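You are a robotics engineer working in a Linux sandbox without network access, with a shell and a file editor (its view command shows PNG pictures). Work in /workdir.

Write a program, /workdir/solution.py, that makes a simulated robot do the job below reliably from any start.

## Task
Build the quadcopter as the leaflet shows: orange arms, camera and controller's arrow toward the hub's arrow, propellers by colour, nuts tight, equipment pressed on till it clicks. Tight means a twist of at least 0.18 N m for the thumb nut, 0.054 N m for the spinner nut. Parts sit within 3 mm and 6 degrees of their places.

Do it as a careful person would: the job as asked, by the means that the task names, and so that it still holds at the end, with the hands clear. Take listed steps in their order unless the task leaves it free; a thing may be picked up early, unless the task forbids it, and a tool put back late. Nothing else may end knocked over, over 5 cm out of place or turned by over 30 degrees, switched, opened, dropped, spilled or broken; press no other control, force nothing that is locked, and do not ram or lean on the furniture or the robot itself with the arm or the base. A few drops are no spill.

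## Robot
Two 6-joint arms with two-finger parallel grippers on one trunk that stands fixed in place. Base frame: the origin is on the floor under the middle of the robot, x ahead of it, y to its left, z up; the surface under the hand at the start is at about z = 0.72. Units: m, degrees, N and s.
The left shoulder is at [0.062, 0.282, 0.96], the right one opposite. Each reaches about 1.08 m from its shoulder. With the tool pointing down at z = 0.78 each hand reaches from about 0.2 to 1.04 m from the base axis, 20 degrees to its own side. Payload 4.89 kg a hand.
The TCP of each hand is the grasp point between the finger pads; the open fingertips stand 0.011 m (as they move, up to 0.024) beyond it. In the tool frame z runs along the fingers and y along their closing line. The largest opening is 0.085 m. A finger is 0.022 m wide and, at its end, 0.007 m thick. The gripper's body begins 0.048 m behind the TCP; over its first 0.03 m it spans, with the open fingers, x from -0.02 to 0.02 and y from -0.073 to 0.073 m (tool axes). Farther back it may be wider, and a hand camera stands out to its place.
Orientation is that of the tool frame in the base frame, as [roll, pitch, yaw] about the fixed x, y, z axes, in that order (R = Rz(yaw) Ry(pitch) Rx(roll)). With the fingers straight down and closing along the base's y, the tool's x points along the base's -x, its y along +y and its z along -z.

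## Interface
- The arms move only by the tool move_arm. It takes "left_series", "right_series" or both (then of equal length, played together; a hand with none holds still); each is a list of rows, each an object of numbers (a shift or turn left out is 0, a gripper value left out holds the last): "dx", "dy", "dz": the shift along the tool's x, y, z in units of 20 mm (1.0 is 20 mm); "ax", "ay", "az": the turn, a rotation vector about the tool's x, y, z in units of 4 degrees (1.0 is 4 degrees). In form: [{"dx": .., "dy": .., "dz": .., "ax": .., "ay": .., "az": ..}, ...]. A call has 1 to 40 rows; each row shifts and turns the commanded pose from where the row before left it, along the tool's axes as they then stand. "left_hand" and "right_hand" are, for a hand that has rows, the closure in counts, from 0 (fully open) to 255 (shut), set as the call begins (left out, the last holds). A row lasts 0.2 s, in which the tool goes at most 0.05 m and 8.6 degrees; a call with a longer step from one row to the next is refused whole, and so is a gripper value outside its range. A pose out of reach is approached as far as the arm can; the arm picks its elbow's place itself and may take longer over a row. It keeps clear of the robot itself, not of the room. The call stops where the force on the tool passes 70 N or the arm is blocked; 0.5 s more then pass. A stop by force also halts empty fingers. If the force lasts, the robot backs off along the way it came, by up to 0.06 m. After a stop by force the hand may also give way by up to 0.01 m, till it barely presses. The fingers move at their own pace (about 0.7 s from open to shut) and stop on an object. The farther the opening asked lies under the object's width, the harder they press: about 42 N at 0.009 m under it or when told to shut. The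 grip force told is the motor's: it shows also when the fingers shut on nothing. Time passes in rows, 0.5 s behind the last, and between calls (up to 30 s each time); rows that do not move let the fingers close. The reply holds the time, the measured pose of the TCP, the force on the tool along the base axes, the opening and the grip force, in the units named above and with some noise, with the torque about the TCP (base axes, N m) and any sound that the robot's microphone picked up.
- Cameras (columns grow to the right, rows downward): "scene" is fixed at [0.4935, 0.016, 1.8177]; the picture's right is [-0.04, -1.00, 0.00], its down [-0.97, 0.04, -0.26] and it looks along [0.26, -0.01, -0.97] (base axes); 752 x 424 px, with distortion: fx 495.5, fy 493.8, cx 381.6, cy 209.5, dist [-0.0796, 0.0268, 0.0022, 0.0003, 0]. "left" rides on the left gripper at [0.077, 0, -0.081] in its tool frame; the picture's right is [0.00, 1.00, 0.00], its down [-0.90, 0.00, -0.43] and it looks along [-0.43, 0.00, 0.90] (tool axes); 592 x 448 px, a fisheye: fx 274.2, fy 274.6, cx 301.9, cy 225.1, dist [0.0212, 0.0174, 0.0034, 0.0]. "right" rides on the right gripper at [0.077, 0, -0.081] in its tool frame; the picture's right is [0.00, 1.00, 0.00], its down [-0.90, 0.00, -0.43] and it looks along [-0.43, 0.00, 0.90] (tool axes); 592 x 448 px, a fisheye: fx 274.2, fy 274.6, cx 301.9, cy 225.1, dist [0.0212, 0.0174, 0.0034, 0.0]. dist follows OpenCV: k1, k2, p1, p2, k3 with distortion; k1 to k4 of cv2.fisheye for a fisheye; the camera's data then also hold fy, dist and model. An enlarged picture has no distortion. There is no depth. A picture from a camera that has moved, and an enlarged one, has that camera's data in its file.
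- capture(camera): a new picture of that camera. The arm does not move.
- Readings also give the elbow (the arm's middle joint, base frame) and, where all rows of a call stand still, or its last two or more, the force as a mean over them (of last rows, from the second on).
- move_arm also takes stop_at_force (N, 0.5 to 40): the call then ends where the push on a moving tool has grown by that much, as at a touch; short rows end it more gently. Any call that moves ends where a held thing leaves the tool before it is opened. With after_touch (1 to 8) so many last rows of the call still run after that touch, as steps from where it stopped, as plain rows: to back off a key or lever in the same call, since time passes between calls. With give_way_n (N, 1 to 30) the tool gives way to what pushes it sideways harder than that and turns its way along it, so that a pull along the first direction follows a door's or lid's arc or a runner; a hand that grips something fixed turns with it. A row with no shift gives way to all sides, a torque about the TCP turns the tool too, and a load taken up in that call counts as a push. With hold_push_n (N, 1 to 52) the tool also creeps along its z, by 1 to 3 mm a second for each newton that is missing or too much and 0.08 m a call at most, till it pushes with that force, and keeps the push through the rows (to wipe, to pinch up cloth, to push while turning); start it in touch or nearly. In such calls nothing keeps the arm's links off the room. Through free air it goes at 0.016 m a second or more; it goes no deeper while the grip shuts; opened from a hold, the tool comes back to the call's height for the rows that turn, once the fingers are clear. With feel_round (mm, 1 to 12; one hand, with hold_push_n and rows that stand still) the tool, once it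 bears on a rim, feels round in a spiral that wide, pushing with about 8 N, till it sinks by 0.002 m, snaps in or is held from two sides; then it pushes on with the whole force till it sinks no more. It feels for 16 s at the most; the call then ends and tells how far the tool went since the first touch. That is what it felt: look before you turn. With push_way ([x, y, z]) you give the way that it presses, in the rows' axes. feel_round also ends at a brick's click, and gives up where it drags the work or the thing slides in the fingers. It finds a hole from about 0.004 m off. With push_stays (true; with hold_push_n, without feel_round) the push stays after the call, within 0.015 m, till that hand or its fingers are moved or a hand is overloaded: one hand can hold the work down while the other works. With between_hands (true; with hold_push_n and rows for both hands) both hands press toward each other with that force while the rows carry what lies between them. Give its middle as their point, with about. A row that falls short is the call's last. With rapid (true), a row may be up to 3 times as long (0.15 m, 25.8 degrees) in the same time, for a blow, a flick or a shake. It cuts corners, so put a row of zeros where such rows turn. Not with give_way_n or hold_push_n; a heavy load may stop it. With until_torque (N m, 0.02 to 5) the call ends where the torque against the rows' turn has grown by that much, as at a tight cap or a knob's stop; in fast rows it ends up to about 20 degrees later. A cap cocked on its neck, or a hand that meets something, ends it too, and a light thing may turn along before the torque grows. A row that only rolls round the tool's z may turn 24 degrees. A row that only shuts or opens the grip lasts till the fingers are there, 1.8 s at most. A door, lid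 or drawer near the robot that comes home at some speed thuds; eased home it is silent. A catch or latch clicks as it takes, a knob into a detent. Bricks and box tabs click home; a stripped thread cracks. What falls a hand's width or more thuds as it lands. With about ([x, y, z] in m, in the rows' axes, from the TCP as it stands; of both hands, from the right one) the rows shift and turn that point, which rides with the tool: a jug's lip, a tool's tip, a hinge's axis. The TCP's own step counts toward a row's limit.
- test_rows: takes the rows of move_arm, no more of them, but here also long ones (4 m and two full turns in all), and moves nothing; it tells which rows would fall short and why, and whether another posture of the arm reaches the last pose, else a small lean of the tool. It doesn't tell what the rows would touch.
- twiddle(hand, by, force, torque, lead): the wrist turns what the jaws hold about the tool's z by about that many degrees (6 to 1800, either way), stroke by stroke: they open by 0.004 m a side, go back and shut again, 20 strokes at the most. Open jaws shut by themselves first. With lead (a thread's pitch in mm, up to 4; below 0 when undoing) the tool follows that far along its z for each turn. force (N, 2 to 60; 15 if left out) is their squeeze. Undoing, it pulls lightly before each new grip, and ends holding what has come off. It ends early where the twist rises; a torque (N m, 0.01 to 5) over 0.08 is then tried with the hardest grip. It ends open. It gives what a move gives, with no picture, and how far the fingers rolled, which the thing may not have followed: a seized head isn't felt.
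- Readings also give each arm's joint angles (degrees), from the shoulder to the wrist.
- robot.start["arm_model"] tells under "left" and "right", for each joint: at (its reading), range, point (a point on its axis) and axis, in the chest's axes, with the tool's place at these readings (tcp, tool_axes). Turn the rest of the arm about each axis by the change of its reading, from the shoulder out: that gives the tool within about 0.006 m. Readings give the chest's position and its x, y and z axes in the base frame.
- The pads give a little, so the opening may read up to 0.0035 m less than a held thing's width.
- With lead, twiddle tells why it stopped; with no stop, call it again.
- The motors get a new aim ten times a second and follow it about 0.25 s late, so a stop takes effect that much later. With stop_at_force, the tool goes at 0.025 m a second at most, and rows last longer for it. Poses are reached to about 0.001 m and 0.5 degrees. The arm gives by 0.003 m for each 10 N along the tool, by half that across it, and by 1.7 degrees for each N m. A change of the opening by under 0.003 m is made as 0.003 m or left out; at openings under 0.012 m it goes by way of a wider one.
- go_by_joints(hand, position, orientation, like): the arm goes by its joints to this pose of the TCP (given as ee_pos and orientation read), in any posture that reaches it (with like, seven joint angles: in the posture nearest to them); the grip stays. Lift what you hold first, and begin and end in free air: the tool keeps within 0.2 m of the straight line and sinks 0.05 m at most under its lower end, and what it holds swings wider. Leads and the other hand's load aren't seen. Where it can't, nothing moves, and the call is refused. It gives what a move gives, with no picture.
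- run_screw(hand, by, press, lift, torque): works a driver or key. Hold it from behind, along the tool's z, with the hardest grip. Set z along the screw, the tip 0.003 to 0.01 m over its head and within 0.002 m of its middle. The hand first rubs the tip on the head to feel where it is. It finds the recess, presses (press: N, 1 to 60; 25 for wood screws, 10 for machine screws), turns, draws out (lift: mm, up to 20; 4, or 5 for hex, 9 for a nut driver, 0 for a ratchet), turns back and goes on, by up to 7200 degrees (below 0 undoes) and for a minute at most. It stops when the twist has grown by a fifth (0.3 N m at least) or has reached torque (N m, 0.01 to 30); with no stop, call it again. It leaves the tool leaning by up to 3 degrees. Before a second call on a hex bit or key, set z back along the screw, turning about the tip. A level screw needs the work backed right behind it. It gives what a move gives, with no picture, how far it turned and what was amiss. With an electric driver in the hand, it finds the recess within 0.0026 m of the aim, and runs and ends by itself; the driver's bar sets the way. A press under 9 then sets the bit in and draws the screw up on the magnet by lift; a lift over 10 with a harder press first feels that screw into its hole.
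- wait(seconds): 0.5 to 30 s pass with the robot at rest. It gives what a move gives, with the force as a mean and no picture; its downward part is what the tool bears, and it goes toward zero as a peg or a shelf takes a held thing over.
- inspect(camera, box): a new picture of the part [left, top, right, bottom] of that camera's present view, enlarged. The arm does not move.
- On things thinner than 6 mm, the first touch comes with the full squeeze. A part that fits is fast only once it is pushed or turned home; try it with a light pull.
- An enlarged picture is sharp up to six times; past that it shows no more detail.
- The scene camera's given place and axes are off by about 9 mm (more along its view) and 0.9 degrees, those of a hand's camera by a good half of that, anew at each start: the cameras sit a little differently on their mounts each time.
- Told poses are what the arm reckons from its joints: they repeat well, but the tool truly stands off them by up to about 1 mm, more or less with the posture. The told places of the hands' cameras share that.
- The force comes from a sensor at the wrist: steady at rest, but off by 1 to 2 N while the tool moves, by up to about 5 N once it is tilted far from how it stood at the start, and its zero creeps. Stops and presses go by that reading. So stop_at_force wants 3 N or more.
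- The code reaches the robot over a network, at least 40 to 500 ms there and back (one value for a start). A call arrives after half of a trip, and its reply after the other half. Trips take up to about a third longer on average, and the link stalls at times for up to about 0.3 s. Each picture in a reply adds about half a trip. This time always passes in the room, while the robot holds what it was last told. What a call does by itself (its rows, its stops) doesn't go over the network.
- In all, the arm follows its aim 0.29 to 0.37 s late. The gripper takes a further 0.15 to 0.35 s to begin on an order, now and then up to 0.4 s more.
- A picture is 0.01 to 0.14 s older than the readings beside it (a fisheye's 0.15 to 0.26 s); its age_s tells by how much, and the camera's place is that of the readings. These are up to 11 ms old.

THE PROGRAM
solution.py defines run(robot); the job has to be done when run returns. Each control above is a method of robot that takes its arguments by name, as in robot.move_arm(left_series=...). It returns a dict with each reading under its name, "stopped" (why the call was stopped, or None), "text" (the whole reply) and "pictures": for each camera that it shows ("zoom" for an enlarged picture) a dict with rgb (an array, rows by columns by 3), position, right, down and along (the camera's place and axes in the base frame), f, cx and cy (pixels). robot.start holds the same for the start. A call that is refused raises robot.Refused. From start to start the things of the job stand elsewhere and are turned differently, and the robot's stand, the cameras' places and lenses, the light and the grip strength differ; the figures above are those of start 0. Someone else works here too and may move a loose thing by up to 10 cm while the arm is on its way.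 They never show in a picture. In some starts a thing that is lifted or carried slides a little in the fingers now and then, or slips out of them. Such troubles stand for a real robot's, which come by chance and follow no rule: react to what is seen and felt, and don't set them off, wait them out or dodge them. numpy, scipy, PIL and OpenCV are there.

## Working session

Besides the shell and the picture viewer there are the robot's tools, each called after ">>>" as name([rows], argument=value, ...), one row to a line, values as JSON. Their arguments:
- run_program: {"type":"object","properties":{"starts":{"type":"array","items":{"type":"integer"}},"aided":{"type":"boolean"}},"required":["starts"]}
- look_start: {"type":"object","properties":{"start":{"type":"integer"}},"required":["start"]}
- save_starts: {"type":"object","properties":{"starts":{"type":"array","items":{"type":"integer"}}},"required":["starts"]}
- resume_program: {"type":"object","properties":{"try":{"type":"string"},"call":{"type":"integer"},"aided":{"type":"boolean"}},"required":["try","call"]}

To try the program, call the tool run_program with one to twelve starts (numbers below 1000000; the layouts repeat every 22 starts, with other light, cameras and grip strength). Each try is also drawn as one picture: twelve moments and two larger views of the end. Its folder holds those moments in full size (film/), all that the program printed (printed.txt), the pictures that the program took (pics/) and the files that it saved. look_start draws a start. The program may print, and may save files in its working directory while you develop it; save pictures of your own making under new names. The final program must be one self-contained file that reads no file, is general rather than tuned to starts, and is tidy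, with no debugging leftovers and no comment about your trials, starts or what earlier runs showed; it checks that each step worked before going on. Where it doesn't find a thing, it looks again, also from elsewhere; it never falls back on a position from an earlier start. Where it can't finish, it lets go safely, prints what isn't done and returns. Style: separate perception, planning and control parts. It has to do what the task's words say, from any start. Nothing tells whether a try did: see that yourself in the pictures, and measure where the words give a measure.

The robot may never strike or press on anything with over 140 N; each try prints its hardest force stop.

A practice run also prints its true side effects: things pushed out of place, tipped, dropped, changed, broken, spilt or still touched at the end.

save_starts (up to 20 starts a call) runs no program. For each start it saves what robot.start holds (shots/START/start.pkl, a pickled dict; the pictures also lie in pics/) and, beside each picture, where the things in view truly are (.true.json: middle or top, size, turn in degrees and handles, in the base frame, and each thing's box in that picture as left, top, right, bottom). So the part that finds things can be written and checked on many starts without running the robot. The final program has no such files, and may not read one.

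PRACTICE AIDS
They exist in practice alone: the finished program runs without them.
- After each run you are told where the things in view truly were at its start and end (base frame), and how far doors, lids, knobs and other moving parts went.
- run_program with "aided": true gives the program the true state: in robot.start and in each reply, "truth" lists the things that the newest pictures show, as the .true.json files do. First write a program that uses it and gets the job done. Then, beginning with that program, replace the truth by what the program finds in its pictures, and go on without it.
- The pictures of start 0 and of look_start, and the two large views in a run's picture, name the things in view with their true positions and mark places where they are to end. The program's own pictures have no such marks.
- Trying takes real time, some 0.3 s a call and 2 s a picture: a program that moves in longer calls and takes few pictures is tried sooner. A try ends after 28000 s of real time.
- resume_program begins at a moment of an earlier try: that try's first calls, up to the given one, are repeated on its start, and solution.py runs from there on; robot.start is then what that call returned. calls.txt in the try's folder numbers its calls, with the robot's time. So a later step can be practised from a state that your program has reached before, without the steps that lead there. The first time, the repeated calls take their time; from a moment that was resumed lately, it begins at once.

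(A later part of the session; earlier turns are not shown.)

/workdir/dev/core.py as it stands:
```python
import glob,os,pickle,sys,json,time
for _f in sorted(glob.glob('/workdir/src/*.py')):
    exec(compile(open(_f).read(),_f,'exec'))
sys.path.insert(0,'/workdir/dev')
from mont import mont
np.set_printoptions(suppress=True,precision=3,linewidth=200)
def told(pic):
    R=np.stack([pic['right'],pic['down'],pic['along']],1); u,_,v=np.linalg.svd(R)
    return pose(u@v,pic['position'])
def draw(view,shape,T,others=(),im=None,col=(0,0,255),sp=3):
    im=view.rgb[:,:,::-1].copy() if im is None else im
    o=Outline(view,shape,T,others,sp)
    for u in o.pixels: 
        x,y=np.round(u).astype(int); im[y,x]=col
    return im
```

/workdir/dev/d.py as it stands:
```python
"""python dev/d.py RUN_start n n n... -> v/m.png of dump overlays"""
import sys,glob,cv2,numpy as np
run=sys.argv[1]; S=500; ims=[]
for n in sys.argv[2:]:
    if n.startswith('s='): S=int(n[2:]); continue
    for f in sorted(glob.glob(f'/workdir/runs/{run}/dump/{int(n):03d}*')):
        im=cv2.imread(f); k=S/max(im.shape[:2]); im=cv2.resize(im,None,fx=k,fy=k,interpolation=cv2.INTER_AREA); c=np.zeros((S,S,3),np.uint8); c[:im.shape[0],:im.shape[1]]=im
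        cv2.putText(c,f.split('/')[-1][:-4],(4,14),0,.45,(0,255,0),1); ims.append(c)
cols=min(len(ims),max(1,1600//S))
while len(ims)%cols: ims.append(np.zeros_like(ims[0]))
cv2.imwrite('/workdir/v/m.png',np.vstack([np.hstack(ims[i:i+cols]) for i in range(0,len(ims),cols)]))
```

```bash
cd /workdir; tail -80 runs/028_start73/log.txt | cut -c1-200; cat dev/harness.py
```

```text
1319 3474    follow build #321 q0.55 [0.2 -0.1 -0.2] [0.0 0.0 -0.0] 
1319 3474    follow build #322 q0.55 [0.0 -0.0 -0.1] [0.0 0.0 0.0] 
1319 3474    locate spinner nut #323 q0.26 at [562.9 -37.0 757.7] tr - cpu4
1319 3474    stock True missing [] cpu11
1325 3497    identify spinner nut #325 q0.06 at [572.1 -32.7 729.0] moved [9.4 4.7 -30.2] tr - cpu3
1325 3497    locate spinner nut #326 q0.12 at [561.9 -37.5 758.8] tr - cpu4
1325 3497 SETBACK the spinner nut is not where it was seen True
1325 3497 STEP 17 spinner nut cpu 670
1350 3539    follow build #327 q0.57 [-0.2 0.3 0.1] [-0.0 -0.0 0.1] 
1350 3539    follow build #328 q0.56 [-0.1 0.0 0.1] [-0.0 -0.0 0.0] 
1350 3539    locate spinner nut #329 q0.24 at [577.9 -41.4 754.3] tr - cpu4
1350 3539    stock True missing [] cpu11
1356 3562    identify spinner nut #331 q0.12 at [567.5 -32.5 732.4] moved [8.7 3.4 -30.7] tr - cpu2
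1356 3562    locate spinner nut #332 q0.14 at [579.1 -41.8 753.9] tr - cpu4
1356 3562 SETBACK the spinner nut is not where it was seen True
1356 3562 STEP 17 spinner nut cpu 688
1381 3602    follow build #333 q0.55 [0.0 0.0 -0.0] [-0.0 0.0 -0.1] 
1381 3602    follow build #334 q0.55 [0.0 -0.0 0.0] [-0.0 0.0 0.0] 
1381 3602    locate spinner nut #335 q0.28 at [572.5 -40.5 749.7] tr - cpu4
1381 3602    stock True missing [] cpu11
1387 3624    identify spinner nut #337 q0.05 at [570.4 -39.7 729.0] moved [3.5 -3.0 -30.2] tr - cpu2
1387 3624    locate spinner nut #338 q0.18 at [569.5 -41.7 748.8] tr - cpu4
1387 3624 SETBACK the spinner nut is not where it was seen True
1387 3624 STEP 17 spinner nut cpu 706
1412 3664    follow build #339 q0.54 [0.1 0.1 0.0] [-0.0 0.0 -0.1] 
1412 3664    follow build #340 q0.54 [0.0 -0.0 0.0] [0.0 0.0 0.0] 
1412 3664    locate spinner nut #341 q0.27 at [574.8 -38.8 754.8] tr - cpu4
1412 3664    stock True missing [] cpu11
1418 3687    identify spinner nut #343 q0.10 at [568.7 -42.0 732.4] moved [7.3 5.1 -35.4] tr - cpu3
1418 3687    locate spinner nut #344 q0.14 at [576.0 -38.4 755.2] tr - cpu3
1418 3687 SETBACK the spinner nut is not where it was seen True
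1418 3687 STEP 17 spinner nut cpu 724
1443 3728    follow build #345 q0.55 [0.1 0.0 -0.1] [-0.0 -0.0 0.1] 
1443 3728    follow build #346 q0.55 [0.0 -0.0 -0.1] [-0.0 -0.0 -0.0] 
1443 3728    locate spinner nut #347 q0.27 at [566.3 -34.2 753.0] tr - cpu5
1443 3728    stock True missing [] cpu11
1449 3751    identify spinner nut #349 q0.12 at [567.2 -33.0 732.4] moved [3.5 2.8 -30.7] tr - cpu3
1449 3751    locate spinner nut #350 q0.12 at [566.8 -34.0 753.0] tr - cpu3
1449 3751 SETBACK the spinner nut is not where it was seen True
1449 3751 STEP 17 spinner nut cpu 742
1474 3791    follow build #351 q0.55 [-0.2 -0.2 0.2] [-0.0 0.0 0.0] 
1474 3791    follow build #352 q0.55 [-0.0 -0.0 0.1] [0.0 0.0 0.0] 
1474 3791    locate spinner nut #353 q0.25 at [582.6 -40.2 760.1] tr - cpu4
1474 3791    stock True missing [] cpu10
1480 3813    identify spinner nut #355 q0.10 at [568.8 -41.7 732.4] moved [4.6 4.4 -27.4] tr - cpu3
1480 3813    locate spinner nut #356 q0.13 at [584.5 -39.9 761.1] tr - cpu3
1480 3813 SETBACK the spinner nut is not where it was seen True
1480 3813 STEP 17 spinner nut cpu 759
1505 3853    follow build #357 q0.55 [-0.0 -0.1 -0.0] [0.0 0.0 -0.1] 
1505 3853    follow build #358 q0.55 [-0.0 -0.0 0.0] [0.0 0.0 -0.0] 
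1505 3853    locate spinner nut #359 q0.27 at [578.0 -38.6 756.3] tr - cpu5
1505 3853    stock True missing [] cpu11
1511 3876    identify spinner nut #361 q0.12 at [567.6 -32.0 732.4] moved [7.7 7.3 -33.6] tr - cpu3
1511 3876    locate spinner nut #362 q0.17 at [581.6 -35.9 755.8] tr - cpu4
1511 3876 SETBACK the spinner nut is not where it was seen True
1511 3876 STEP 17 spinner nut cpu 778
1536 3917    follow build #363 q0.56 [0.0 0.2 -0.1] [-0.0 -0.0 0.1] 
1536 3917    follow build #364 q0.56 [0.0 -0.0 -0.0] [-0.0 -0.0 0.0] 
1536 3917    locate spinner nut #365 q0.26 at [577.5 -42.4 753.9] tr - cpu4
1536 3917    stock True missing [] cpu10
1542 3940    identify spinner nut #367 q0.13 at [567.4 -32.5 732.4] moved [7.5 2.7 -31.2] tr - cpu3
1542 3940    locate spinner nut #368 q0.14 at [578.0 -42.5 754.3] tr - cpu4
1542 3940 SETBACK the spinner nut is not where it was seen True
1542 3940 STEP 17 spinner nut cpu 795
1567 3980    follow build #369 q0.56 [0.0 0.1 0.2] [-0.0 0.0 -0.0] 
1567 3980    follow build #370 q0.56 [-0.0 0.1 0.1] [-0.0 0.0 -0.0] 
1567 3980    locate spinner nut #371 q0.24 at [583.5 -42.4 762.5] tr - cpu5
1567 3980    stock True missing [] cpu11
1573 4003    identify spinner nut #373 q0.09 at [570.1 -38.4 732.4] moved [3.5 6.3 -27.3] tr - cpu3
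1573 4003    locate spinner nut #374 q0.11 at [581.8 -42.2 763.1] tr - cpu4
1573 4003 SETBACK the spinner nut is not where it was seen True
1573 4003 STEP 17 spinner nut cpu 814
1598 4044    follow build #375 q0.55 [0.2 -0.4 -0.3] [0.0 0.0 -0.0] 
1598 4044    follow build #376 q0.55 [0.0 -0.0 -0.1] [-0.0 0.0 0.0] 
1598 4044    locate spinner nut #377 q0.29 at [577.6 -38.6 757.4] tr - cpu5
1598 4044    stock True missing [] cpu11
1604 4067    identify spinner nut #379 q0.12 at [567.2 -31.6 732.4] moved [6.2 7.1 -36.3] tr - cpu3
1604 4067    locate spinner nut #380 q0.16 at [578.1 -37.0 756.9] tr - cpu4
1604 4067 SETBACK the spinner nut is not where it was seen True
1607 4081 END cpu 833 mem 674 MB
"""dev wrapper: logs to log.txt, dumps overlays to dump/, saves state per step, resumes"""
import core
from core import *
import traceback
NAMES={'hub':'quadcopter hub','orange arm':'motor arm','black arm':'motor arm','top deck':'top deck','green propeller':'small propeller','white propeller':'small propeller','thumb nut':'thumb nut','controller':'flight controller','battery':'small battery','camera':'nose camera','canopy':'snap canopy','mast':'compass mast','spinner nut':'spinner nut'}
KN={s.kind.name:s.kind for s in STEPS}; BY={id(k.shape):k for k in KN.values()}
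class G: opening=0; quiet=False; t=0; truth=[]; n=0; calls=0; robot=None; last={}; keep=False
def log(*a):
    with open('log.txt','a') as f: print('%4d %4.0f'%(G.calls,G.t),*a,file=f)
def f1(v,k=1): return '['+' '.join('%.1f'%(x*k) for x in v)+']'
class Spy:
    def __init__(s,r): s.r=r; s.start=r.start; s.Refused=r.Refused
    def __getattr__(s,name):
        def call(**k):
            rep=getattr(s.r,name)(**k); G.t=rep.get('time',G.t); G.calls=getattr(s.r,'_n',G.calls+2)-1
            if rep.get('pictures'): G.truth=rep.get('truth') or []; G.last=next(iter(rep['pictures'].values()))
            snd=[l for l in rep['text'].split('\n') if l.startswith('heard')]
            if snd: log('   ',name,snd)
            if rep['stopped'] and 'changed by as much' not in rep['stopped']: log('   STOPPED',name,rep['stopped'][:200])
            return rep
        return call
def vs_truth(kind,T):
    if kind is None: return ''
    m=carry(T,kind.shape.middle); tr=[t for t in G.truth if t['name']==NAMES[kind.name]]
    if not tr: return 'tr -'
    t=min(tr,key=lambda t:length(m-t['centre'])); dy=wrap(bearing(T[:3,0])-t['yaw']+(0 if 'arm' in t['name'] or 'prop' in t['name'] else 90),360/kind.fold) if kind.fold else 0
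    return 'tr %s y%.0f t%.0f/%d'%(f1(m-t['centre'],1000),dy,tilt_of(T),t['tilt'])
def dump(tag,views,shape,T,others):
    os.makedirs('dump',exist_ok=True); G.n+=1
    for k,v in enumerate(views): cv2.imwrite(f'dump/{G.n:03d}{"abcdef"[k]}_{tag}.jpg',draw(v,shape,T,others),[cv2.IMWRITE_JPEG_QUALITY,88])
    return G.n
def keep(name,obj):
    os.makedirs('keep',exist_ok=True); pickle.dump(obj,open(f'keep/{name}.pkl','wb'))
def slim(v): return dict(rgb=cv2.imencode('.png',v.rgb)[1],f=v.f,centre=v.centre,fisheye=v.fisheye,tool=v.tool,camera=v.camera,opening=G.opening)
def wrap_fn(name):
    def deco(w): f=getattr(core,name); setattr(core,name,lambda *a,**k: w(f,*a,**k))
    return deco
def wrap_m(cls,name):
    def deco(w): f=getattr(cls,name); setattr(cls,name,lambda *a,**k: w(f,*a,**k))
    return deco
@wrap_fn('track')
def _(f,views,shape,T,slack,others,*a,**k):
    P,q=f(views,shape,T,slack,others,*a,**k)
    if G.quiet: return P,q
    who=sys._getframe(2).f_code.co_name; kind=BY.get(id(shape)); name=(kind.name if kind else 'build').replace(' ','')
    F=np.eye(3); d=(carry(P,shape.middle)-carry(T,shape.middle))@F; r=rotation_vector(P@inverse(T))@F
    log('  ',who,name,'#%d'%dump(who+'_'+name,views,shape,P,others),'q%.2f'%q,f1(d,1000),f1(r),vs_truth(kind,P)); return P,q
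@wrap_fn('track_held')
def _(f,view,shape,T,pads,others):
    G.quiet=True; P,q=f(view,shape,T,pads,others); G.quiet=False; kind=BY[id(shape)]; S=inverse(pads)@P@inverse(T)@pads
    log('   held','#%d'%dump('held_'+kind.name.replace(' ',''),[view],shape,P,others),'q%.2f'%q,f1(S[:3,3],1000),f1(rotation_vector(S)),vs_truth(kind,P),'SLID' if S[2,3]>1.2*MM else ''); return P,q
@wrap_fn('locate')
def _(f,views,kind,near,reach,known,hints):
    t=time.process_time(); G.quiet=True; P,q=f(views,kind,near,reach,known,hints); G.quiet=False
    if P is None: log('   locate',kind.name,'nothing'); return P,q
    n=dump('loc_'+kind.name.replace(' ',''),views,kind.shape,P,known)
    keep(f'loc{n:03d}',dict(views=[slim(v) for v in views],kind=kind.name,near=near,reach=reach,P=P,truth=G.truth,others=[(BY[id(s)].name,Q) for s,Q in known if id(s) in BY]))
    log('   locate',kind.name,'#%d'%n,'q%.2f'%q,'at',f1(P[:3,3],1000),vs_truth(kind,P),'cpu%.0f'%(time.process_time()-t)); return P,q
@wrap_fn('plan_steadying')
def _(f,deck,on_nut,*a):
    t=time.process_time(); p=f(deck,on_nut,*a); log('   steady',p and (f1(p[0][:3,3],1000),'lean %.0f'%angle_between((deck@p[0])[:3,2],-Z),'roll %.0f'%rotation_vector(inverse(on_nut)@p[1])[2]),'cpu%.1f'%(time.process_time()-t)); return p
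@wrap_fn('identify')
def _(f,views,kind,T,others):
    t=time.process_time(); P,q=f(views,kind,T,others); n=dump('id_'+kind.name.replace(' ',''),views,kind.shape,P,others)
    keep(f'id{n:03d}',dict(views=[slim(v) for v in views],kind=kind.name,T=T,P=P,truth=G.truth,others=[(BY[id(s)].name,Q) for s,Q in others if id(s) in BY]))
    log('   identify',kind.name,'#%d'%n,'q%.2f'%q.min(),'at',f1(P[:3,3],1000),'moved',f1(carry(P,kind.shape.middle)-carry(T,kind.shape.middle),1000),vs_truth(kind,P),'cpu%.0f'%(time.process_time()-t)); return P,q
@wrap_fn('fit_mount')
def _(f,views,shape,T):
    M,P,q=f(views,shape,T); E=inverse(CAMERA_MOUNT)@M; log('   mount',len(views),f1(E[:3,3],1000),f1(rotation_vector(E)),'q%.2f'%q,vs_truth(HUB,P)); return M,P,q
@wrap_m(Bench,'take_stock')
def _(f,s,views):
    t=time.process_time(); ok=f(s,views); miss=[k.name for k in KN.values() if sum(x.kind is k for x in s.loose+s.built)<sum(x.kind is k for x in STEPS)]
    log('   stock',ok,'missing',miss,'cpu%.0f'%(time.process_time()-t)); G.n+=1; keep(f'stock{G.n:03d}',dict(views=[slim(v) for v in views],built=[(x.kind.name,x.pose) for x in s.built],loose=[(x.kind.name,x.pose) for x in s.loose])); return ok
@wrap_m(Hand,'view')
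def _(f,s,reply): G.opening=s.opening; return f(s,reply)
@wrap_m(Hand,'lower')
def _(f,s,goal):
    e=(s.pose[:3,3]-goal[:3,3]); h=f(s,goal); log('   lower from',f1(e,1000),'to',f1(s.pose[:3,3]-goal[:3,3],1000),'touch' if s.stopped else 'NO TOUCH','F',f1(s.force)); return h
@wrap_m(Hand,'press')
def _(f,s,limit):
    z=s.pose[2,3]; c=f(s,limit); log('   press',limit,c,'sank %.1f'%((z-s.pose[2,3])*1000),'F',f1(s.force)); return c
@wrap_m(Hand,'twiddle')
def _(f,s,*a):
    p=s.pose; d=f(s,*a); log('   twiddle',a[0],'%.0f'%(d*360),f1(s.pose[:3,3]-p[:3,3],1000),'F',f1(s.force),'open %.1f'%(s.opening*1000)); return d
@wrap_m(Hand,'set_fingers')
def _(f,s,o):
    f(s,o)
    if o==0: log('   shut %.1f'%(s.opening*1000),'F',f1(s.force))
@wrap_m(Handler,'take')
def _(f,s,thing,tr):
    tool=tr.tool_for(thing.pose); log('  TAKE',thing.kind.name,tr.side,f1(carry(tr.grip,tip_reach(tr.width)*Z),1000),'lean %.0f/%.0f'%(angle_between(tool[:3,2],-Z),angle_between((tr.goal@tr.grip)[:3,2],-Z)),'skew',tr.skew,'open %.0f'%(tr.opening*1000),'to',f1(tr.goal[:3,3],1000),'t%.0f'%tilt_of(tr.goal))
    h=f(s,thing,tr); return h
@wrap_m(Setback,'__init__')
def _(f,s,what,lost=False): log('SETBACK',what,lost); f(s,what,lost)
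def frame_truth(b):
    H=b.bench.built[0].pose; out=[]
    for t in G.truth:
        if t['name'] in('quadcopter hub','top deck','motor arm') and length(np.array(t['centre'][:2])-H[:2,3])<.1: out.append('%s%.0f'%(t['name'][-4:].strip()[0],wrap(t['yaw']-bearing(b.site[:3,0])+(45 if 'arm' in t['name'] else 0),90)))
    return ' '.join(out)
def save(b,k):
    B=b.bench; th=lambda L:[(t.kind.name,t.pose,None if t.step is None else STEPS.index(t.step),t.examined,t.astray,t.gap) for t in L]
    keep(f'state{k:02d}',dict(table=np.packbits(B.table),leaflet=B.leaflet,left=np.float16(B.leftovers),built=th(B.built),loose=th(B.loose),site=b.site,mounts={s:h.mount for s,h in b.hands.items()},call=G.calls))
def restore(b,path):
    d=pickle.load(open(path,'rb')); B=b.bench; th=lambda L:[Thing(KN[n],T,None if k is None else STEPS[k],*e) for n,T,k,*e in L]
    B.table=np.unpackbits(d['table']).reshape(CELLS)>0; B.leaflet,B.leftovers,B.built,B.loose,b.site=d['leaflet'],np.float32(d['left']),th(d['built']),th(d['loose']),d['site']
    for s,h in b.hands.items(): h.mount=d['mounts'][s]
class Done(Exception): pass
def add_drops(robot,share):
    seed=int(abs(robot.start['left_ee_pos'][0])*1e4+abs(robot.start['right_ee_pos'][2])*1e5)+share[1]; rng=np.random.default_rng(seed); tried=set()
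    @wrap_m(Builder,'seat')
    def _(f,s,hand,step,seat):
        first=step not in tried; tried.add(step); u,d=rng.random(2)
        if not first or u>share[0](step): return f(s,hand,step,seat)
        goal=shift(0,0,step.kind.hover+LIFT)@s.bench.part(step.carrier).pose@seat@inverse(hand.hold.pose)
        path=plan_path(hand.linkage,s.terrain(hand.hold.thing),hand.pose,goal,hand.opening,carry(hand.hold.pose,load_points(step.kind)))
        if path is None: return f(s,hand,step,seat)
        r=np.linalg.norm((path@hand.hold.pose)[:,:2,3]-s.bench.built[0].pose[:2,3],axis=1); inside=np.nonzero(r<max(0.12,r[-1]+0.02))[0]; k=max(inside[int(d*len(inside))],2)
        hand.follow(path[:k]); log('DROP',step.kind.name,'r %.0f'%(r[k-1]*1000),'z %.0f'%(((hand.pose@hand.hold.pose)[2,3]-TABLE)*1000)); w=hand.hold.width; hand.hold=None; hand.set_fingers(w+0.012); G.robot.wait(seconds=1)
        raise Setback('dropped',lost=True)
@wrap_m(Handler,'slide_build')
def _(f,s,stray):
    a=s.bench.built[0].pose[:3,3].copy(); t=time.process_time(); ok=f(s,stray); log('  SLIDE',stray.kind.name,ok,f1(s.bench.built[0].pose[:3,3]-a,1000),'cpu%.0f'%(time.process_time()-t)); return ok
def go(robot,state=None,until=99,only=None,drops=None):
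    G.robot=robot
    if drops: add_drops(robot,drops)
    if state:
        s=int(state.split('_start')[1].split('/')[0]); base=pickle.load(open('/workdir/runs/'+state.split('/')[0]+'/keep/start.pkl','rb'))
        robot.start={**base,**{k:v for k,v in robot.move_arm(left_series=[{}]).items() if k!='pictures'}}
    keep('start',robot.start); G.truth=robot.start.get('truth') or []
    @wrap_m(Builder,'__init__')
    def _(f,s,r):
        f(s,r); G.b=s
        if state: restore(s,'/workdir/runs/%s/keep/state%02d.pkl'%(state.split('/')[0],int(state.split('/')[1]))); s.lost=False
    @wrap_m(Builder,'do')
    def _(f,s,step):
        k=STEPS.index(step)
        if k<len(s.bench.built) and s.bench.built[k].examined and not s.bench.built[k].gap: return
        if k>=until: raise Done
        log('STEP',k,step.kind.name,'cpu %.0f'%time.process_time()); f(s,step); save(s,k); log('DONE',k,frame_truth(s))
    try:
        if only: only(Builder(Spy(robot)))
        else: core.run(Spy(robot))
    except Done: pass
    except Exception: log(traceback.format_exc()); raise
    import resource; log('END cpu %.0f mem %d MB'%(time.process_time(),resource.getrusage(0).ru_maxrss//1024))
```

```bash
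cd /workdir; python3 dev/d.py 028_start73 s=520 326 338 344; grep -n "DROP" runs/028_start73/log.txt runs/028_start71/log.txt | tail -12
```

```text
runs/028_start73/log.txt:193: 409 1165 DROP controller r 56 z 79
runs/028_start73/log.txt:323: 774 2122 DROP mast r 98 z 78
runs/028_start73/log.txt:378: 904 2424 DROP green propeller r 103 z 102
runs/028_start73/log.txt:426:1008 2655 DROP white propeller r 125 z 115
runs/028_start73/log.txt:465:1108 2878 DROP spinner nut r 127 z 103
runs/028_start73/log.txt:507:1199 3246 DROP spinner nut r 81 z 91
runs/028_start71/log.txt:93: 188  503 DROP thumb nut r 45 z 71
runs/028_start71/log.txt:166: 357 1094 DROP battery r 52 z 83
runs/028_start71/log.txt:210: 468 1372 DROP controller r 58 z 80
runs/028_start71/log.txt:261: 604 1734 DROP canopy r 31 z 101
runs/028_start71/log.txt:366: 842 2367 DROP white propeller r 124 z 123
runs/028_start71/log.txt:422: 963 2661 DROP spinner nut r 114 z 110
```

View /workdir/v/m.png

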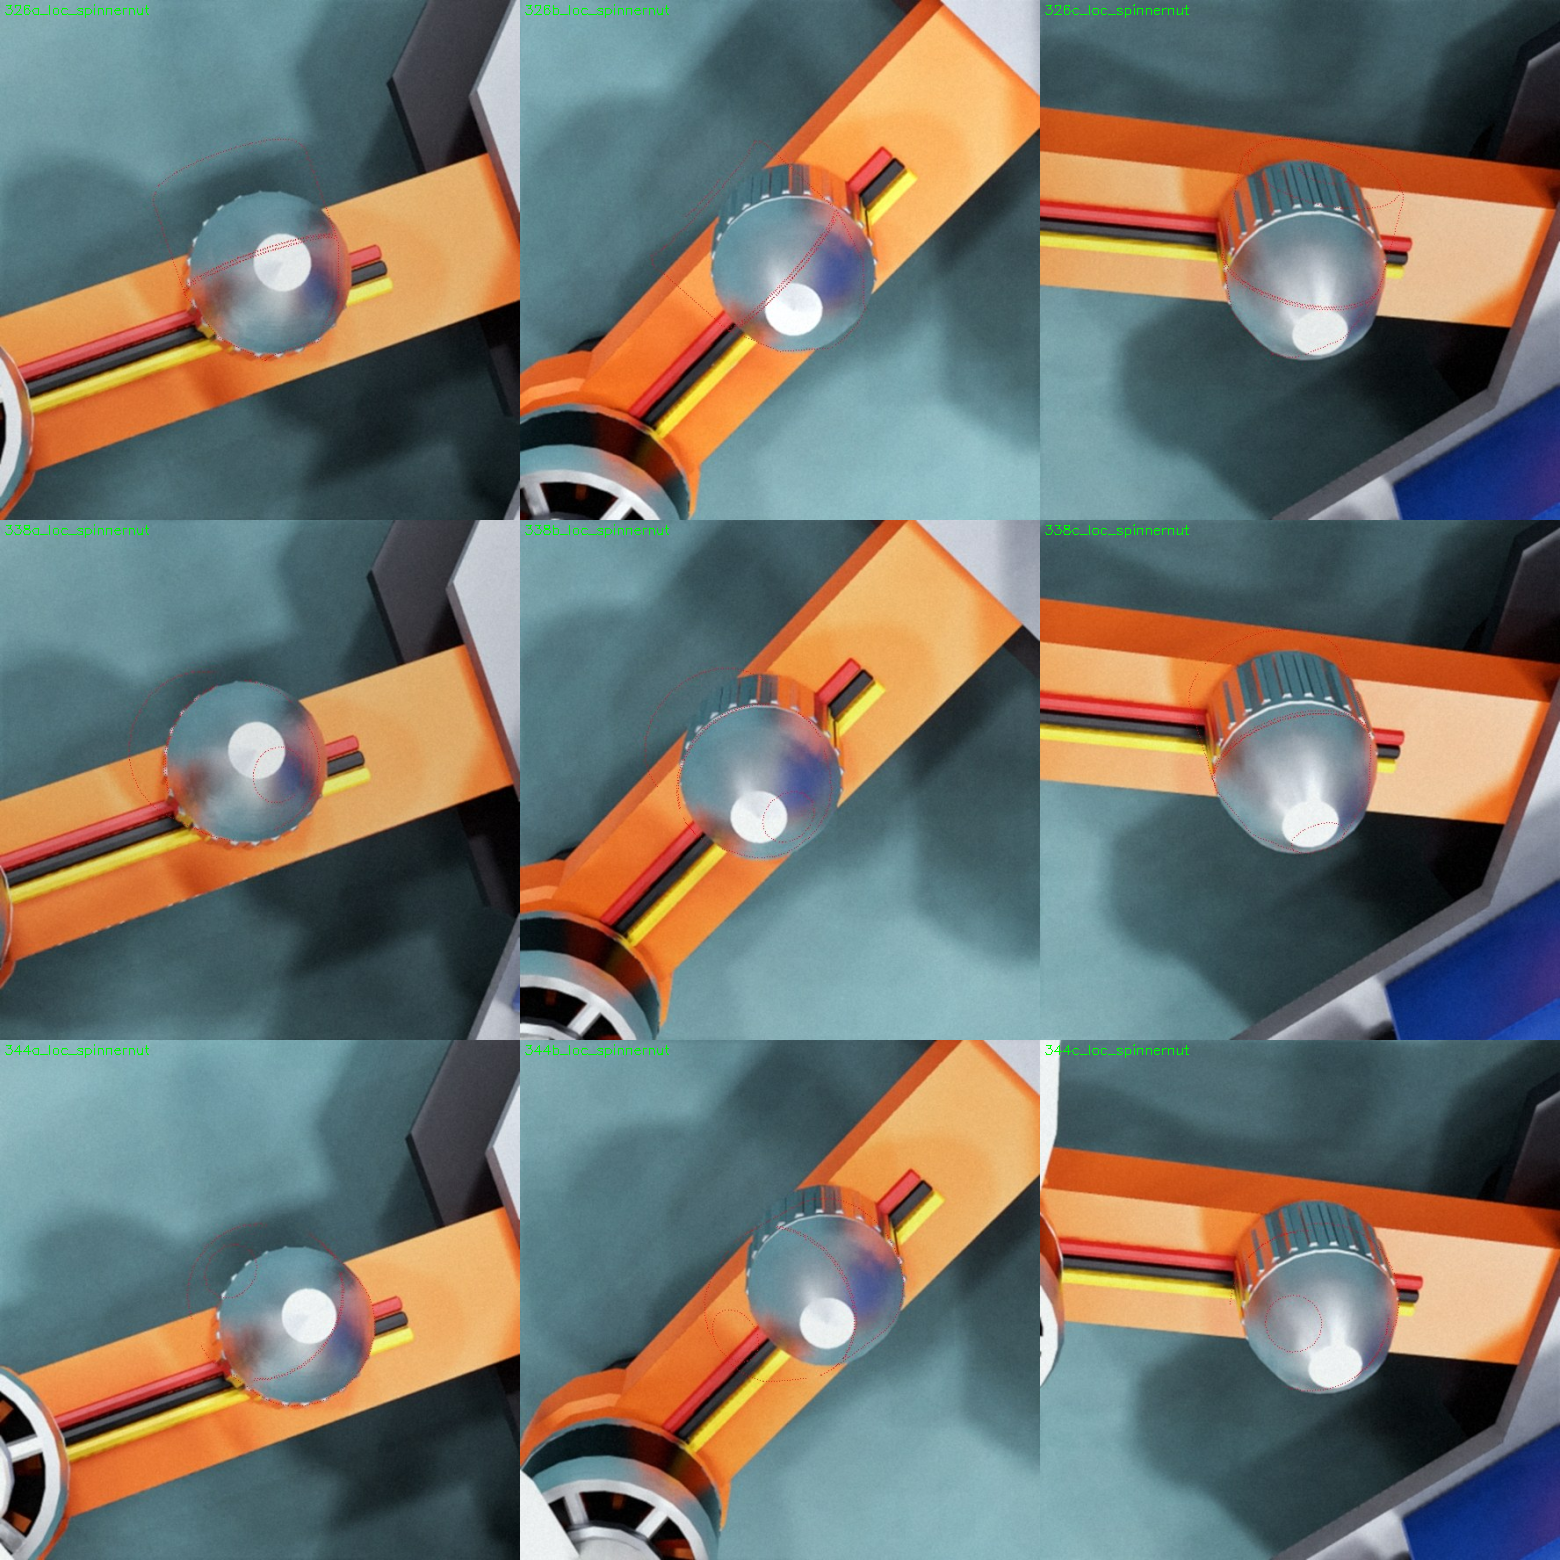

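```bash
cd /workdir; cat src/d_find.py
```

```text
# ======================================================================================
# Perception: a map of the table and the things on it
# ======================================================================================

CELL = 2 * MM
CORNER, CELLS = np.array([0.2, -0.8]), (550, 800)
LEVELS = np.array([0, 6, 12, 20, 28, 46]) * MM
TINTS = dict(table=('table',), dark=('dark', 'black'), pale=('white', 'grey'), steel=('steel', 'chrome'),
             orange=('orange', 'wood'), yellow=('yellow', 'brass'), red=('red',), blue=('blue',),
             purple=('purple',), green=('green',))
TINT = {name: i for i, name in enumerate(TINTS)}
TINT_OF = np.array([next(i for i, names in enumerate(TINTS.values()) if colour in names) for colour in COLOURS])
MISTAKEN_FOR = (('steel', 'pale', 1.0), ('steel', 'dark', 0.7), ('pale', 'steel', 1.0), ('orange', 'yellow', 0.7),
                ('yellow', 'orange', 0.3), ('red', 'orange', 0.3))


def cell_of(points):
    index = np.rint((np.asarray(points)[..., :2] - CORNER) / CELL).astype(int)
    return np.clip(index[..., 0], 0, CELLS[0] - 1), np.clip(index[..., 1], 0, CELLS[1] - 1)


def cell_points(mask, z=0.0):
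    flat = np.argwhere(mask) * CELL + CORNER
    return np.c_[flat, np.full(len(flat), z)]


def disc(radius):
    cells = int(round(radius / CELL))
    return np.uint8(np.hypot(*np.mgrid[-cells:cells + 1, -cells:cells + 1]) <= cells + 0.3)


def distance_to(mask):
    return cv2.distanceTransform(np.uint8(~mask), cv2.DIST_L2, cv2.DIST_MASK_PRECISE) * CELL


def grown(mask, radius):
    return distance_to(mask) <= radius + 0.3 * CELL


def opened(mask, radius):
    """What is left of a mask without its parts that are narrower than a disc."""
    return grown(~grown(~mask, radius), radius)


def largest_patch(mask):
    labels, count = ndimage.label(mask)
    return labels == 1 + np.argmax(np.bincount(labels.ravel())[1:]) if count else mask


def best_run(values):
    """The slice of a row of numbers that has the greatest sum."""
    totals = np.r_[0, np.cumsum(values)]
    end = (totals - np.minimum.accumulate(totals)).argmax()
    return slice(totals[:end + 1].argmin(), end)


def best_rectangle(votes):
    """The mask of the rectangle, about square to the map, that holds the greatest sum of votes."""
    size, found = CELLS[::-1], []
    for yaw in np.arange(-12, 12.1, 0.5):
        turning = cv2.getRotationMatrix2D((size[0] / 2, size[1] / 2), yaw, 1)
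        turned, columns = cv2.warpAffine(np.float32(votes), turning, size), slice(None)
        for _ in range(3):
            rows = best_run(turned[:, columns].sum(1))
            columns = best_run(turned[rows].sum(0))
        found.append((turned[rows, columns].sum(), turning, (rows, columns)))
    _, turning, window = max(found, key=lambda rectangle: rectangle[0])
    mask = np.zeros(CELLS, np.uint8)
    mask[window] = 1
    return cv2.warpAffine(mask, turning, size, flags=cv2.WARP_INVERSE_MAP) > 0


def footprint(shape, T):
    covered = np.zeros(CELLS, bool)
    covered[cell_of(shape.from_above(T, CELL)[0])] = True
    return covered


def heights_of(bodies):
    """A map of how high some bodies stand over the table."""
    heights = np.zeros(CELLS, np.float32)
    for shape, T in bodies:
        points = shape.from_above(T, CELL)[0]
        np.maximum.at(heights, cell_of(points), points[:, 2] - TABLE)
    return heights


@functools.cache
def tint_table():
    """For each colour of a 64-step cube, how well it suits each tint (0 to 255): lit or shaded, sharp or blurred."""
    weights = np.float32([0.6, 1, 1])
    cube = to_lab(np.mgrid[:64, :64, :64].reshape(3, 1, -1).T * 4 + 2)[:, 0] * weights
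    gaps = np.full((len(cube), len(TINTS)), np.inf, np.float32)
    for (name, rgb), tint in zip(COLOURS.items(), TINT_OF):
        if name == 'table':
            looks = [np.multiply(rgb, light) + fade * max(1 - light, 0) * X
                     for light in np.arange(0.46, 1.26, 0.07) for fade in (0, 18)]
        else:
            shares = (0.8, 1.0) if tint == TINT['dark'] else (0.6, 0.8, 1.0)
            sheens = [np.add(rgb, sheen * np.subtract(255, rgb)) for sheen in (0.0, 0.2)]
            looks = [light * (share * sheen + np.multiply(1 - share, COLOURS['table']))
                     for light in (0.8, 0.9, 1.0, 1.15) for share in shares for sheen in sheens]
        looks = to_lab([np.minimum(looks, 255)])[0] * weights
        gaps[:, tint] = np.minimum(gaps[:, tint], ((looks ** 2).sum(1) - 2 * cube @ looks.T).min(1))
    likely, mix = np.exp(-(gaps - gaps.min(1, keepdims=True)) / 30), np.eye(len(TINTS), dtype=np.float32)
    for tint, other, share in MISTAKEN_FOR:
        mix[TINT[other], TINT[tint]] = share
    return np.uint8(254 * likely / likely.sum(1, keepdims=True) @ mix).reshape(64, 64, 64, -1)


@functools.lru_cache(12)
def tints_of(view):
    """Each pixel's tints, after setting the white balance by the table's colour."""
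    rgb = np.float32(view.rgb)
    hue, saturation, value = cv2.split(cv2.cvtColor(rgb / 255, cv2.COLOR_RGB2HSV))
    table = (abs(hue - 182) < 28) & (abs(saturation - 0.28) < 0.16) & (value > 0.35)
    if table.sum() > 500:
        rgb = rgb * np.float32(COLOURS['table']) / np.median(rgb[table], axis=0)
    index = np.uint8(np.minimum(rgb, 255)) // 4
    return tint_table()[index[..., 0], index[..., 1], index[..., 2]]


def blot(mask, view, bodies, margin):
    """Clears the pixels of a mask that show the bodies, with a margin."""
    for shape, T in bodies:
        for solid in shape.solids:
            ends = carry(T, solid.points)[solid.ends]
            pixels = view.project(np.linspace(ends[:, 0], ends[:, 1], 6).reshape(-1, 3))
            outline = cv2.convexHull(np.int32(np.clip(np.rint(pixels), -2000, 2000)))
            cv2.fillConvexPoly(mask, outline, 0)
            cv2.polylines(mask, [outline], True, 0, 2 * margin)


class Chart:
    """The pictures' tints, thrown on level planes over the table and averaged, near views counting most.

    bare marks where any picture shows the table itself.  Bodies that are found are covered: their
    pixels count no more, so that what is left in the end is what nothing explains.
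    """

    def __init__(self, views):
        self.views, self.covered = views, []
        self.tints = [tints_of(view).copy() for view in views]
        self.masks = [view.inside(view.grid).astype(np.uint8, order='C') for view in views]
        for view, mask in zip(views, self.masks):
            blot(mask, view, view.blockers, 7)
        self.layers, self.bare = np.zeros((len(LEVELS), len(TINTS)) + CELLS, np.uint8), np.zeros(CELLS, bool)
        self.paint((0, 0), CELLS, levels=[0])
        top = self.layers[0, TINT['table']] > 150
        self.table = ~grown(~best_rectangle(1.0 * (top & self.bare) - 0.6 * ~top), 4 * MM)
        self.open, cells = self.table.copy(), np.argwhere(self.table)
        for view, tints in zip(views, self.tints):
            tints[~self.table[cell_of(view.on_level(view.grid, TABLE))], TINT['dark']:TINT['steel'] + 1] //= 4
        self.paint(cells.min(0) - 20, cells.max(0) + 20)

    def paint(self, low, high, levels=range(len(LEVELS))):
        low, high = (np.clip(np.int32(corner) // 5 * 5, 0, CELLS) for corner in (low, high))
        window, size = np.s_[low[0]:high[0], low[1]:high[1]], tuple(map(int, high - low))[::-1]
        coarse = np.moveaxis(np.mgrid[low[0] + 2:high[0]:5, low[1] + 2:high[1]:5], 0, -1) * CELL + CORNER
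        for k in levels:
            points = np.dstack([coarse, np.full(coarse.shape[:2], TABLE + LEVELS[k])])
            total, weights = np.zeros(size[::-1] + (len(TINTS),), np.float32), np.full(size[::-1], 1e-3, np.float32)
            total[..., TINT['table']] = 180 * weights
            for view, tints, mask in zip(self.views, self.tints, self.masks):
                near = np.float32((0.3 / np.linalg.norm(points - view.origin, axis=2)) ** 8)
                pixels = cv2.resize(np.float32(view.project(points)), size)
                weight = cv2.resize(near, size) * cv2.remap(mask, pixels, None, cv2.INTER_NEAREST)
                thrown = cv2.remap(tints, pixels, None, cv2.INTER_LINEAR)
                total += thrown * weight[..., None]
                weights += weight
                if k == 0:
                    self.bare[window] |= (weight > 1e-3) & (thrown[..., TINT['table']] > 230)
            self.layers[(k, slice(None)) + window] = np.moveaxis(total / weights[..., None], -1, 0)

    def cover(self, shape, T):
        for view, mask in zip(self.views, self.masks):
            blot(mask, view, [(shape, T)], 2)
        middle, reach = (carry(T, shape.middle)[:2] - CORNER) / CELL, (shape.radius + 0.07) / CELL
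        self.paint(middle - reach, middle + reach)
        self.open &= ~grown(footprint(shape, T), 4 * MM)
        self.covered.append((shape, T))

    def leftovers(self, shading):
        """The height of what stands on the table uncovered: wooden rests, and anything unknown.

        shading: bodies whose shadows are not to be taken for things.
        """
        tints, away = self.layers[2], distance_to(heights_of(shading) > 0)
        wood = opened((tints[TINT['orange']] > 120) & self.table & (away > 16 * MM), 2 * MM)
        other = (tints[TINT['table']] < 70) & (away > 30 * MM) & ~grown(wood, 8 * MM) & ~grown(~self.table, 20 * MM)
        other, broad = opened(other, 6 * MM), grown(opened(wood, 13 * MM), 40 * MM)
        return np.maximum(wood * np.where(broad, 19 * MM, 12 * MM), other * 30 * MM)


def mean_under(layers, layer, points, middles, yaws):
    """The mean of some layers under a pattern of points, for each middle (rows) and yaw (columns)."""
    rows, columns = cell_of(middles)
    means = []
    for yaw in yaws:
        steps = np.rint(points @ turn(Z, yaw)[:2, :2].T / CELL).astype(int)
        offsets = (layer * CELLS[0] + steps[:, 0]) * CELLS[1] + steps[:, 1]
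        means.append(layers.take((rows * CELLS[1] + columns)[:, None] + offsets, mode='clip').mean(1))
    return np.stack(means, 1)


def find_leaflet(chart):
    """The pose of the middle of the leaflet's front foot line, x pointing to its back; None if there is none."""
    foot = cell_points(largest_patch(opened(chart.table & ~opened(chart.bare, 6 * MM), 50 * MM)))
    if not len(foot):
        return None
    half = LEAFLET.points[:, 1].max()
    front, side = np.linspace(-half, half, 40), np.linspace(0.01, 0.1, 8)

    def border(out):
        return np.r_[[(-out, y) for y in front], [(x, s * (half + out)) for x in side for s in (-1, 1)]]

    roughly = [foot[:, 0].min(), foot[:, 1].mean(), TABLE]
    middles = np.mgrid[-0.03:0.1:CELL, -0.06:0.06:CELL, :1].reshape(3, -1).T + roughly
    yaws, bare = np.arange(-25, 25.5, 1.0), cv2.GaussianBlur(np.float32(chart.bare), (0, 0), 2)
    scores = mean_under(bare, 0, border(4 * MM), middles, yaws) - mean_under(bare, 0, border(-4 * MM), middles, yaws)
    i, j = np.unravel_index(scores.argmax(), scores.shape)
    return shift(middles[i]) @ turn(Z, yaws[j])


class Stencil:
    """How a shape that rests in a certain way looks from above: patches of one tint, and a rim of table."""

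    def __init__(self, shape, rest):
        points, colours = shape.from_above(rest, min(1.2 * MM, shape.radius / 30))
        tree, tints, draw = cKDTree(points[:, :2]), TINT_OF[colours], np.random.default_rng(0).choice
        self.rest, self.main = rest, 1 + np.bincount(tints)[1:].argmax()
        self.radius = np.linalg.norm(points[:, :2], axis=1).max()
        pure = (tints[tree.query(points[:, :2], 13)[1]] == tints[:, None]).mean(1) > 0.9
        layer = abs(points[:, 2:] - LEVELS).argmin(1) * len(TINTS)
        patches = [np.nonzero(pure & (tints == tint))[0] for tint in np.unique(tints)]
        patches = [(len(patch) ** 0.5, draw(patch, min(len(patch) // 3, 90))) for patch in patches if len(patch) > 40]
        self.patches = [(weight / sum(w for w, _ in patches), layer[some] + tints[some], points[some, :2])
                        for weight, some in patches]
        grid = np.mgrid[-40:41, -40:41].reshape(2, -1).T * (self.radius + 12 * MM) / 40
        self.rim = draw(grid[abs(tree.query(grid)[0] - 7 * MM) < 2 * MM], 50)
        self.rim_layer = np.sort(layer)[len(layer) // 4] + TINT['table']

    def match(self, layers, middles, yaws):
        score = 0.2 + mean_under(layers, self.rim_layer, self.rim, middles, yaws) / 320
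        for weight, layer, points in self.patches:
            score *= (0.04 + mean_under(layers, layer, points, middles, yaws) / 265) ** weight
        return score


@functools.cache
def stencils(kind):
    return [Stencil(kind.shape, rest) for rest in (*kind.propped, *kind.rests)]


def tilt_of(T):
    return angle_between(T[:3, 2], Z)


def is_usual(kind, T):
    """Whether a part lies as it is likely to: upright, or, if it is round and tall, on its side."""
    return tilt_of(T) < 15 or (not kind.fold and np.ptp(kind.shape.points[:, 2]) > 15 * MM and tilt_of(T) < 100)


def slack_of(kind, across=3 * MM, yaw=4.0):
    """How far a fit may stray: parts that lean on a batten or holder are free in height and tilt as well."""
    return (across, across, 3 * MM, 4, 4, yaw) if kind.propped else (across, across, 0.4 * MM, 0.4, 0.4, yaw)


def yaws_for(kind, rest, step):
    """The turns about the vertical at which a resting part looks different."""
    if 15 < tilt_of(rest) < 165:
        return np.arange(0, 360, step)
    return np.arange(0, 360 / kind.fold, step) if kind.fold else np.zeros(1)


def guesses(chart, kind, shunned):
    """Scored poses: for each way to rest the best, and the best that faces another way."""
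    allowed = np.ones(CELLS, bool)
    allowed[cell_of(np.reshape(shunned, (-1, 3)))] = False
    allowed = chart.open & ~grown(~allowed, 12 * MM)
    for stencil in stencils(kind):
        likely = grown(chart.layers[1:, stencil.main].max(0) > 90, 4 * MM) & allowed
        stride = 1 if stencil.radius < 20 * MM else 2
        likely[np.arange(CELLS[0]) % stride > 0] = likely[:, np.arange(CELLS[1]) % stride > 0] = False
        middles = cell_points(likely, TABLE)
        yaws = yaws_for(kind, stencil.rest, min(np.degrees(2 * stride * CELL / stencil.radius), 15))
        if len(middles):
            scores = stencil.match(chart.layers, middles, yaws) * (1 if is_usual(kind, stencil.rest) else 0.75)
            for _ in yaws[:2]:
                i, j = np.unravel_index(scores.argmax(), scores.shape)
                yield scores[i, j], shift(middles[i]) @ turn(Z, yaws[j]) @ stencil.rest
                scores[:, abs(wrap(yaws - yaws[j])) < 30] = 0


def nearest_views(views, point, count=3):
    """The views that show a point largest."""
    def shows(view):
        way = unit(point - view.origin)[None]
        return view.inside(view.project(point), 12) and cast(view.blockers, view.origin, way)[3][0] < 0

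    return sorted(filter(shows, views), key=lambda view: view.pixel_size(point))[:count]


def find(chart, kind, shunned=(), least=0.25):
    """The best match for a kind that the chart still shows, away from shunned places: its pose and its likeness."""
    ranked, fits = sorted(guesses(chart, kind, shunned), key=lambda guess: -guess[0]), []
    for score, T in ranked[:5]:
        if score > max(least, 0.7 * ranked[0][0]):
            views = nearest_views(chart.views, carry(T, kind.shape.middle))
            T = hunt(views, kind.shape, T, shifted(T, 8 * MM, 11), chart.covered)[0]
            T = refine(views, kind.shape, T, slack_of(kind, 2 * MM, 5.0), chart.covered, (4, 3, 2))
            fits.append((score * (0.2 + agreement(views, kind.shape, T, chart.covered)), T))
    if not fits:
        return None, 0.0
    T = max(fits, key=lambda fit: fit[0])[1]
    return T, mean_likeness(chart.views, kind.shape, T, chart.covered)


def tint_match(view, shape, poses, others, count=36):
    """How well the picture has the shape's colours at each of some close poses.  Glare may hide any colour."""
    T = poses[len(poses) // 2]
    pixels = view.project(carry(T, shape.points))
    low, high = np.maximum(pixels.min(0), 0), np.minimum(pixels.max(0), view.size - 1)
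    grid = low + np.maximum(high - low, 0) * np.indices((count, count)).reshape(2, -1).T / (count - 1)
    rays = view.rays(grid[view.inside(grid)])
    far, colour, _, owner = cast([(shape, T), *others, *view.blockers], view.origin, rays)
    points = carry(inverse(T), view.origin + rays[owner == 0] * far[owner == 0, None])
    pixels = view.project(points @ poses[:, :3, :3].transpose(0, 2, 1) + poses[:, None, :3, 3])
    columns, rows = np.moveaxis(np.int32(np.clip(pixels + 0.5, 0, view.size - 1)), -1, 0)
    glare = view.rgb[rows, columns].min(-1) > 205
    suits = tints_of(view)[rows, columns, TINT_OF[colour[owner == 0]]] / 255
    return np.maximum(suits, 0.55 * glare).sum(1) / (len(points) + count)


def likeness(views, shape, T, others):
    """For each view, how well it shows a placed shape's edges and colours; less if it would lie inside the others."""
    clash = sum(other.holds(carry(inverse(P) @ T, shape.wire[::4]), MM).mean() for other, P in others
                if length(carry(P, other.middle) - carry(T, shape.middle)) < other.radius + shape.radius)
    return np.array([(0.15 + agreement([view], shape, T, others, 2.0)) * tint_match(view, shape, T[None], others)[0]
                     for view in views]) * max(1 - 3 * clash, 0.1)


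def mean_likeness(views, shape, T, others):
    """The likeness in the views that show a placed shape best; it takes two to be sure."""
    likes = likeness(nearest_views(views, carry(T, shape.middle)), shape, T, others)
    return likes.sum() / max(len(likes), 2)


def identify(views, kind, T, others):
    """The pose of a part near T from close pictures, of all its ways to rest and to face, and its likeness."""
    shape, spot, tries, fits = kind.shape, shift(*carry(T, kind.shape.middle)[:2], TABLE), [], []
    rests = (*kind.propped, *kind.rests)
    tips = [angle_between(T[2, :3], rest[2, :3]) for rest in rests]
    for rest, tip in zip(rests, tips):
        if shape.radius < 40 * MM:
            yaws = yaws_for(kind, rest, 15)
        elif tip <= max(min(tips), 30) or (kind.propped and tip > 160):
            yaws = bearing((T @ inverse(rest))[:3, 0]) + np.add.outer([0, 180], np.arange(-12, 13, 4)).ravel()
        else:
            continue
        for yaw in yaws:
            P = spot @ turn(Z, yaw) @ rest
            poses = shifted(P, 14 * MM, 15)
            odds = np.prod([0.1 + tint_match(view, shape, poses, others, 16) for view in views], 0)
            tries.append((*hunt(views, shape, P, poses, others, 1.3 * MM, odds), rest))
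    for rank, (P, _, rest) in enumerate(sorted(tries, key=lambda found: -found[1])):
        if rank > 5 and sum(fit[-1] is rest for fit in fits) > 1:
            continue
        yaws = np.linspace(-1, 1, 7) * 0.16 / shape.radius
        poses = shifted(P, 1.5 * MM, 5, yaws=yaws, centre=carry(P, shape.middle))
        P = hunt(views, shape, P, poses, others, blur=0.5 * MM)[0]
        P = refine(views, shape, P, slack_of(kind, 2 * MM, 6.0), others, (20, 16, 12, 6, 3)[0 if kind.propped else 2:])
        likes = likeness(views, shape, P, others)
        fits.append((likes.mean() * (1 if is_usual(kind, P) else 0.85), likes, P, rest))
    _, likes, P, rest = max(fits, key=lambda fit: fit[0])
    if not kind.propped:
        P = about(carry(P, shape.middle), swing(P[:3, :3] @ rest[2, :3], Z)) @ P
    sunk = TABLE - carry(P, shape.points)[:, 2].min()
    return shift(0, 0, max(sunk, 0) if kind.propped else sunk) @ P, likes
```

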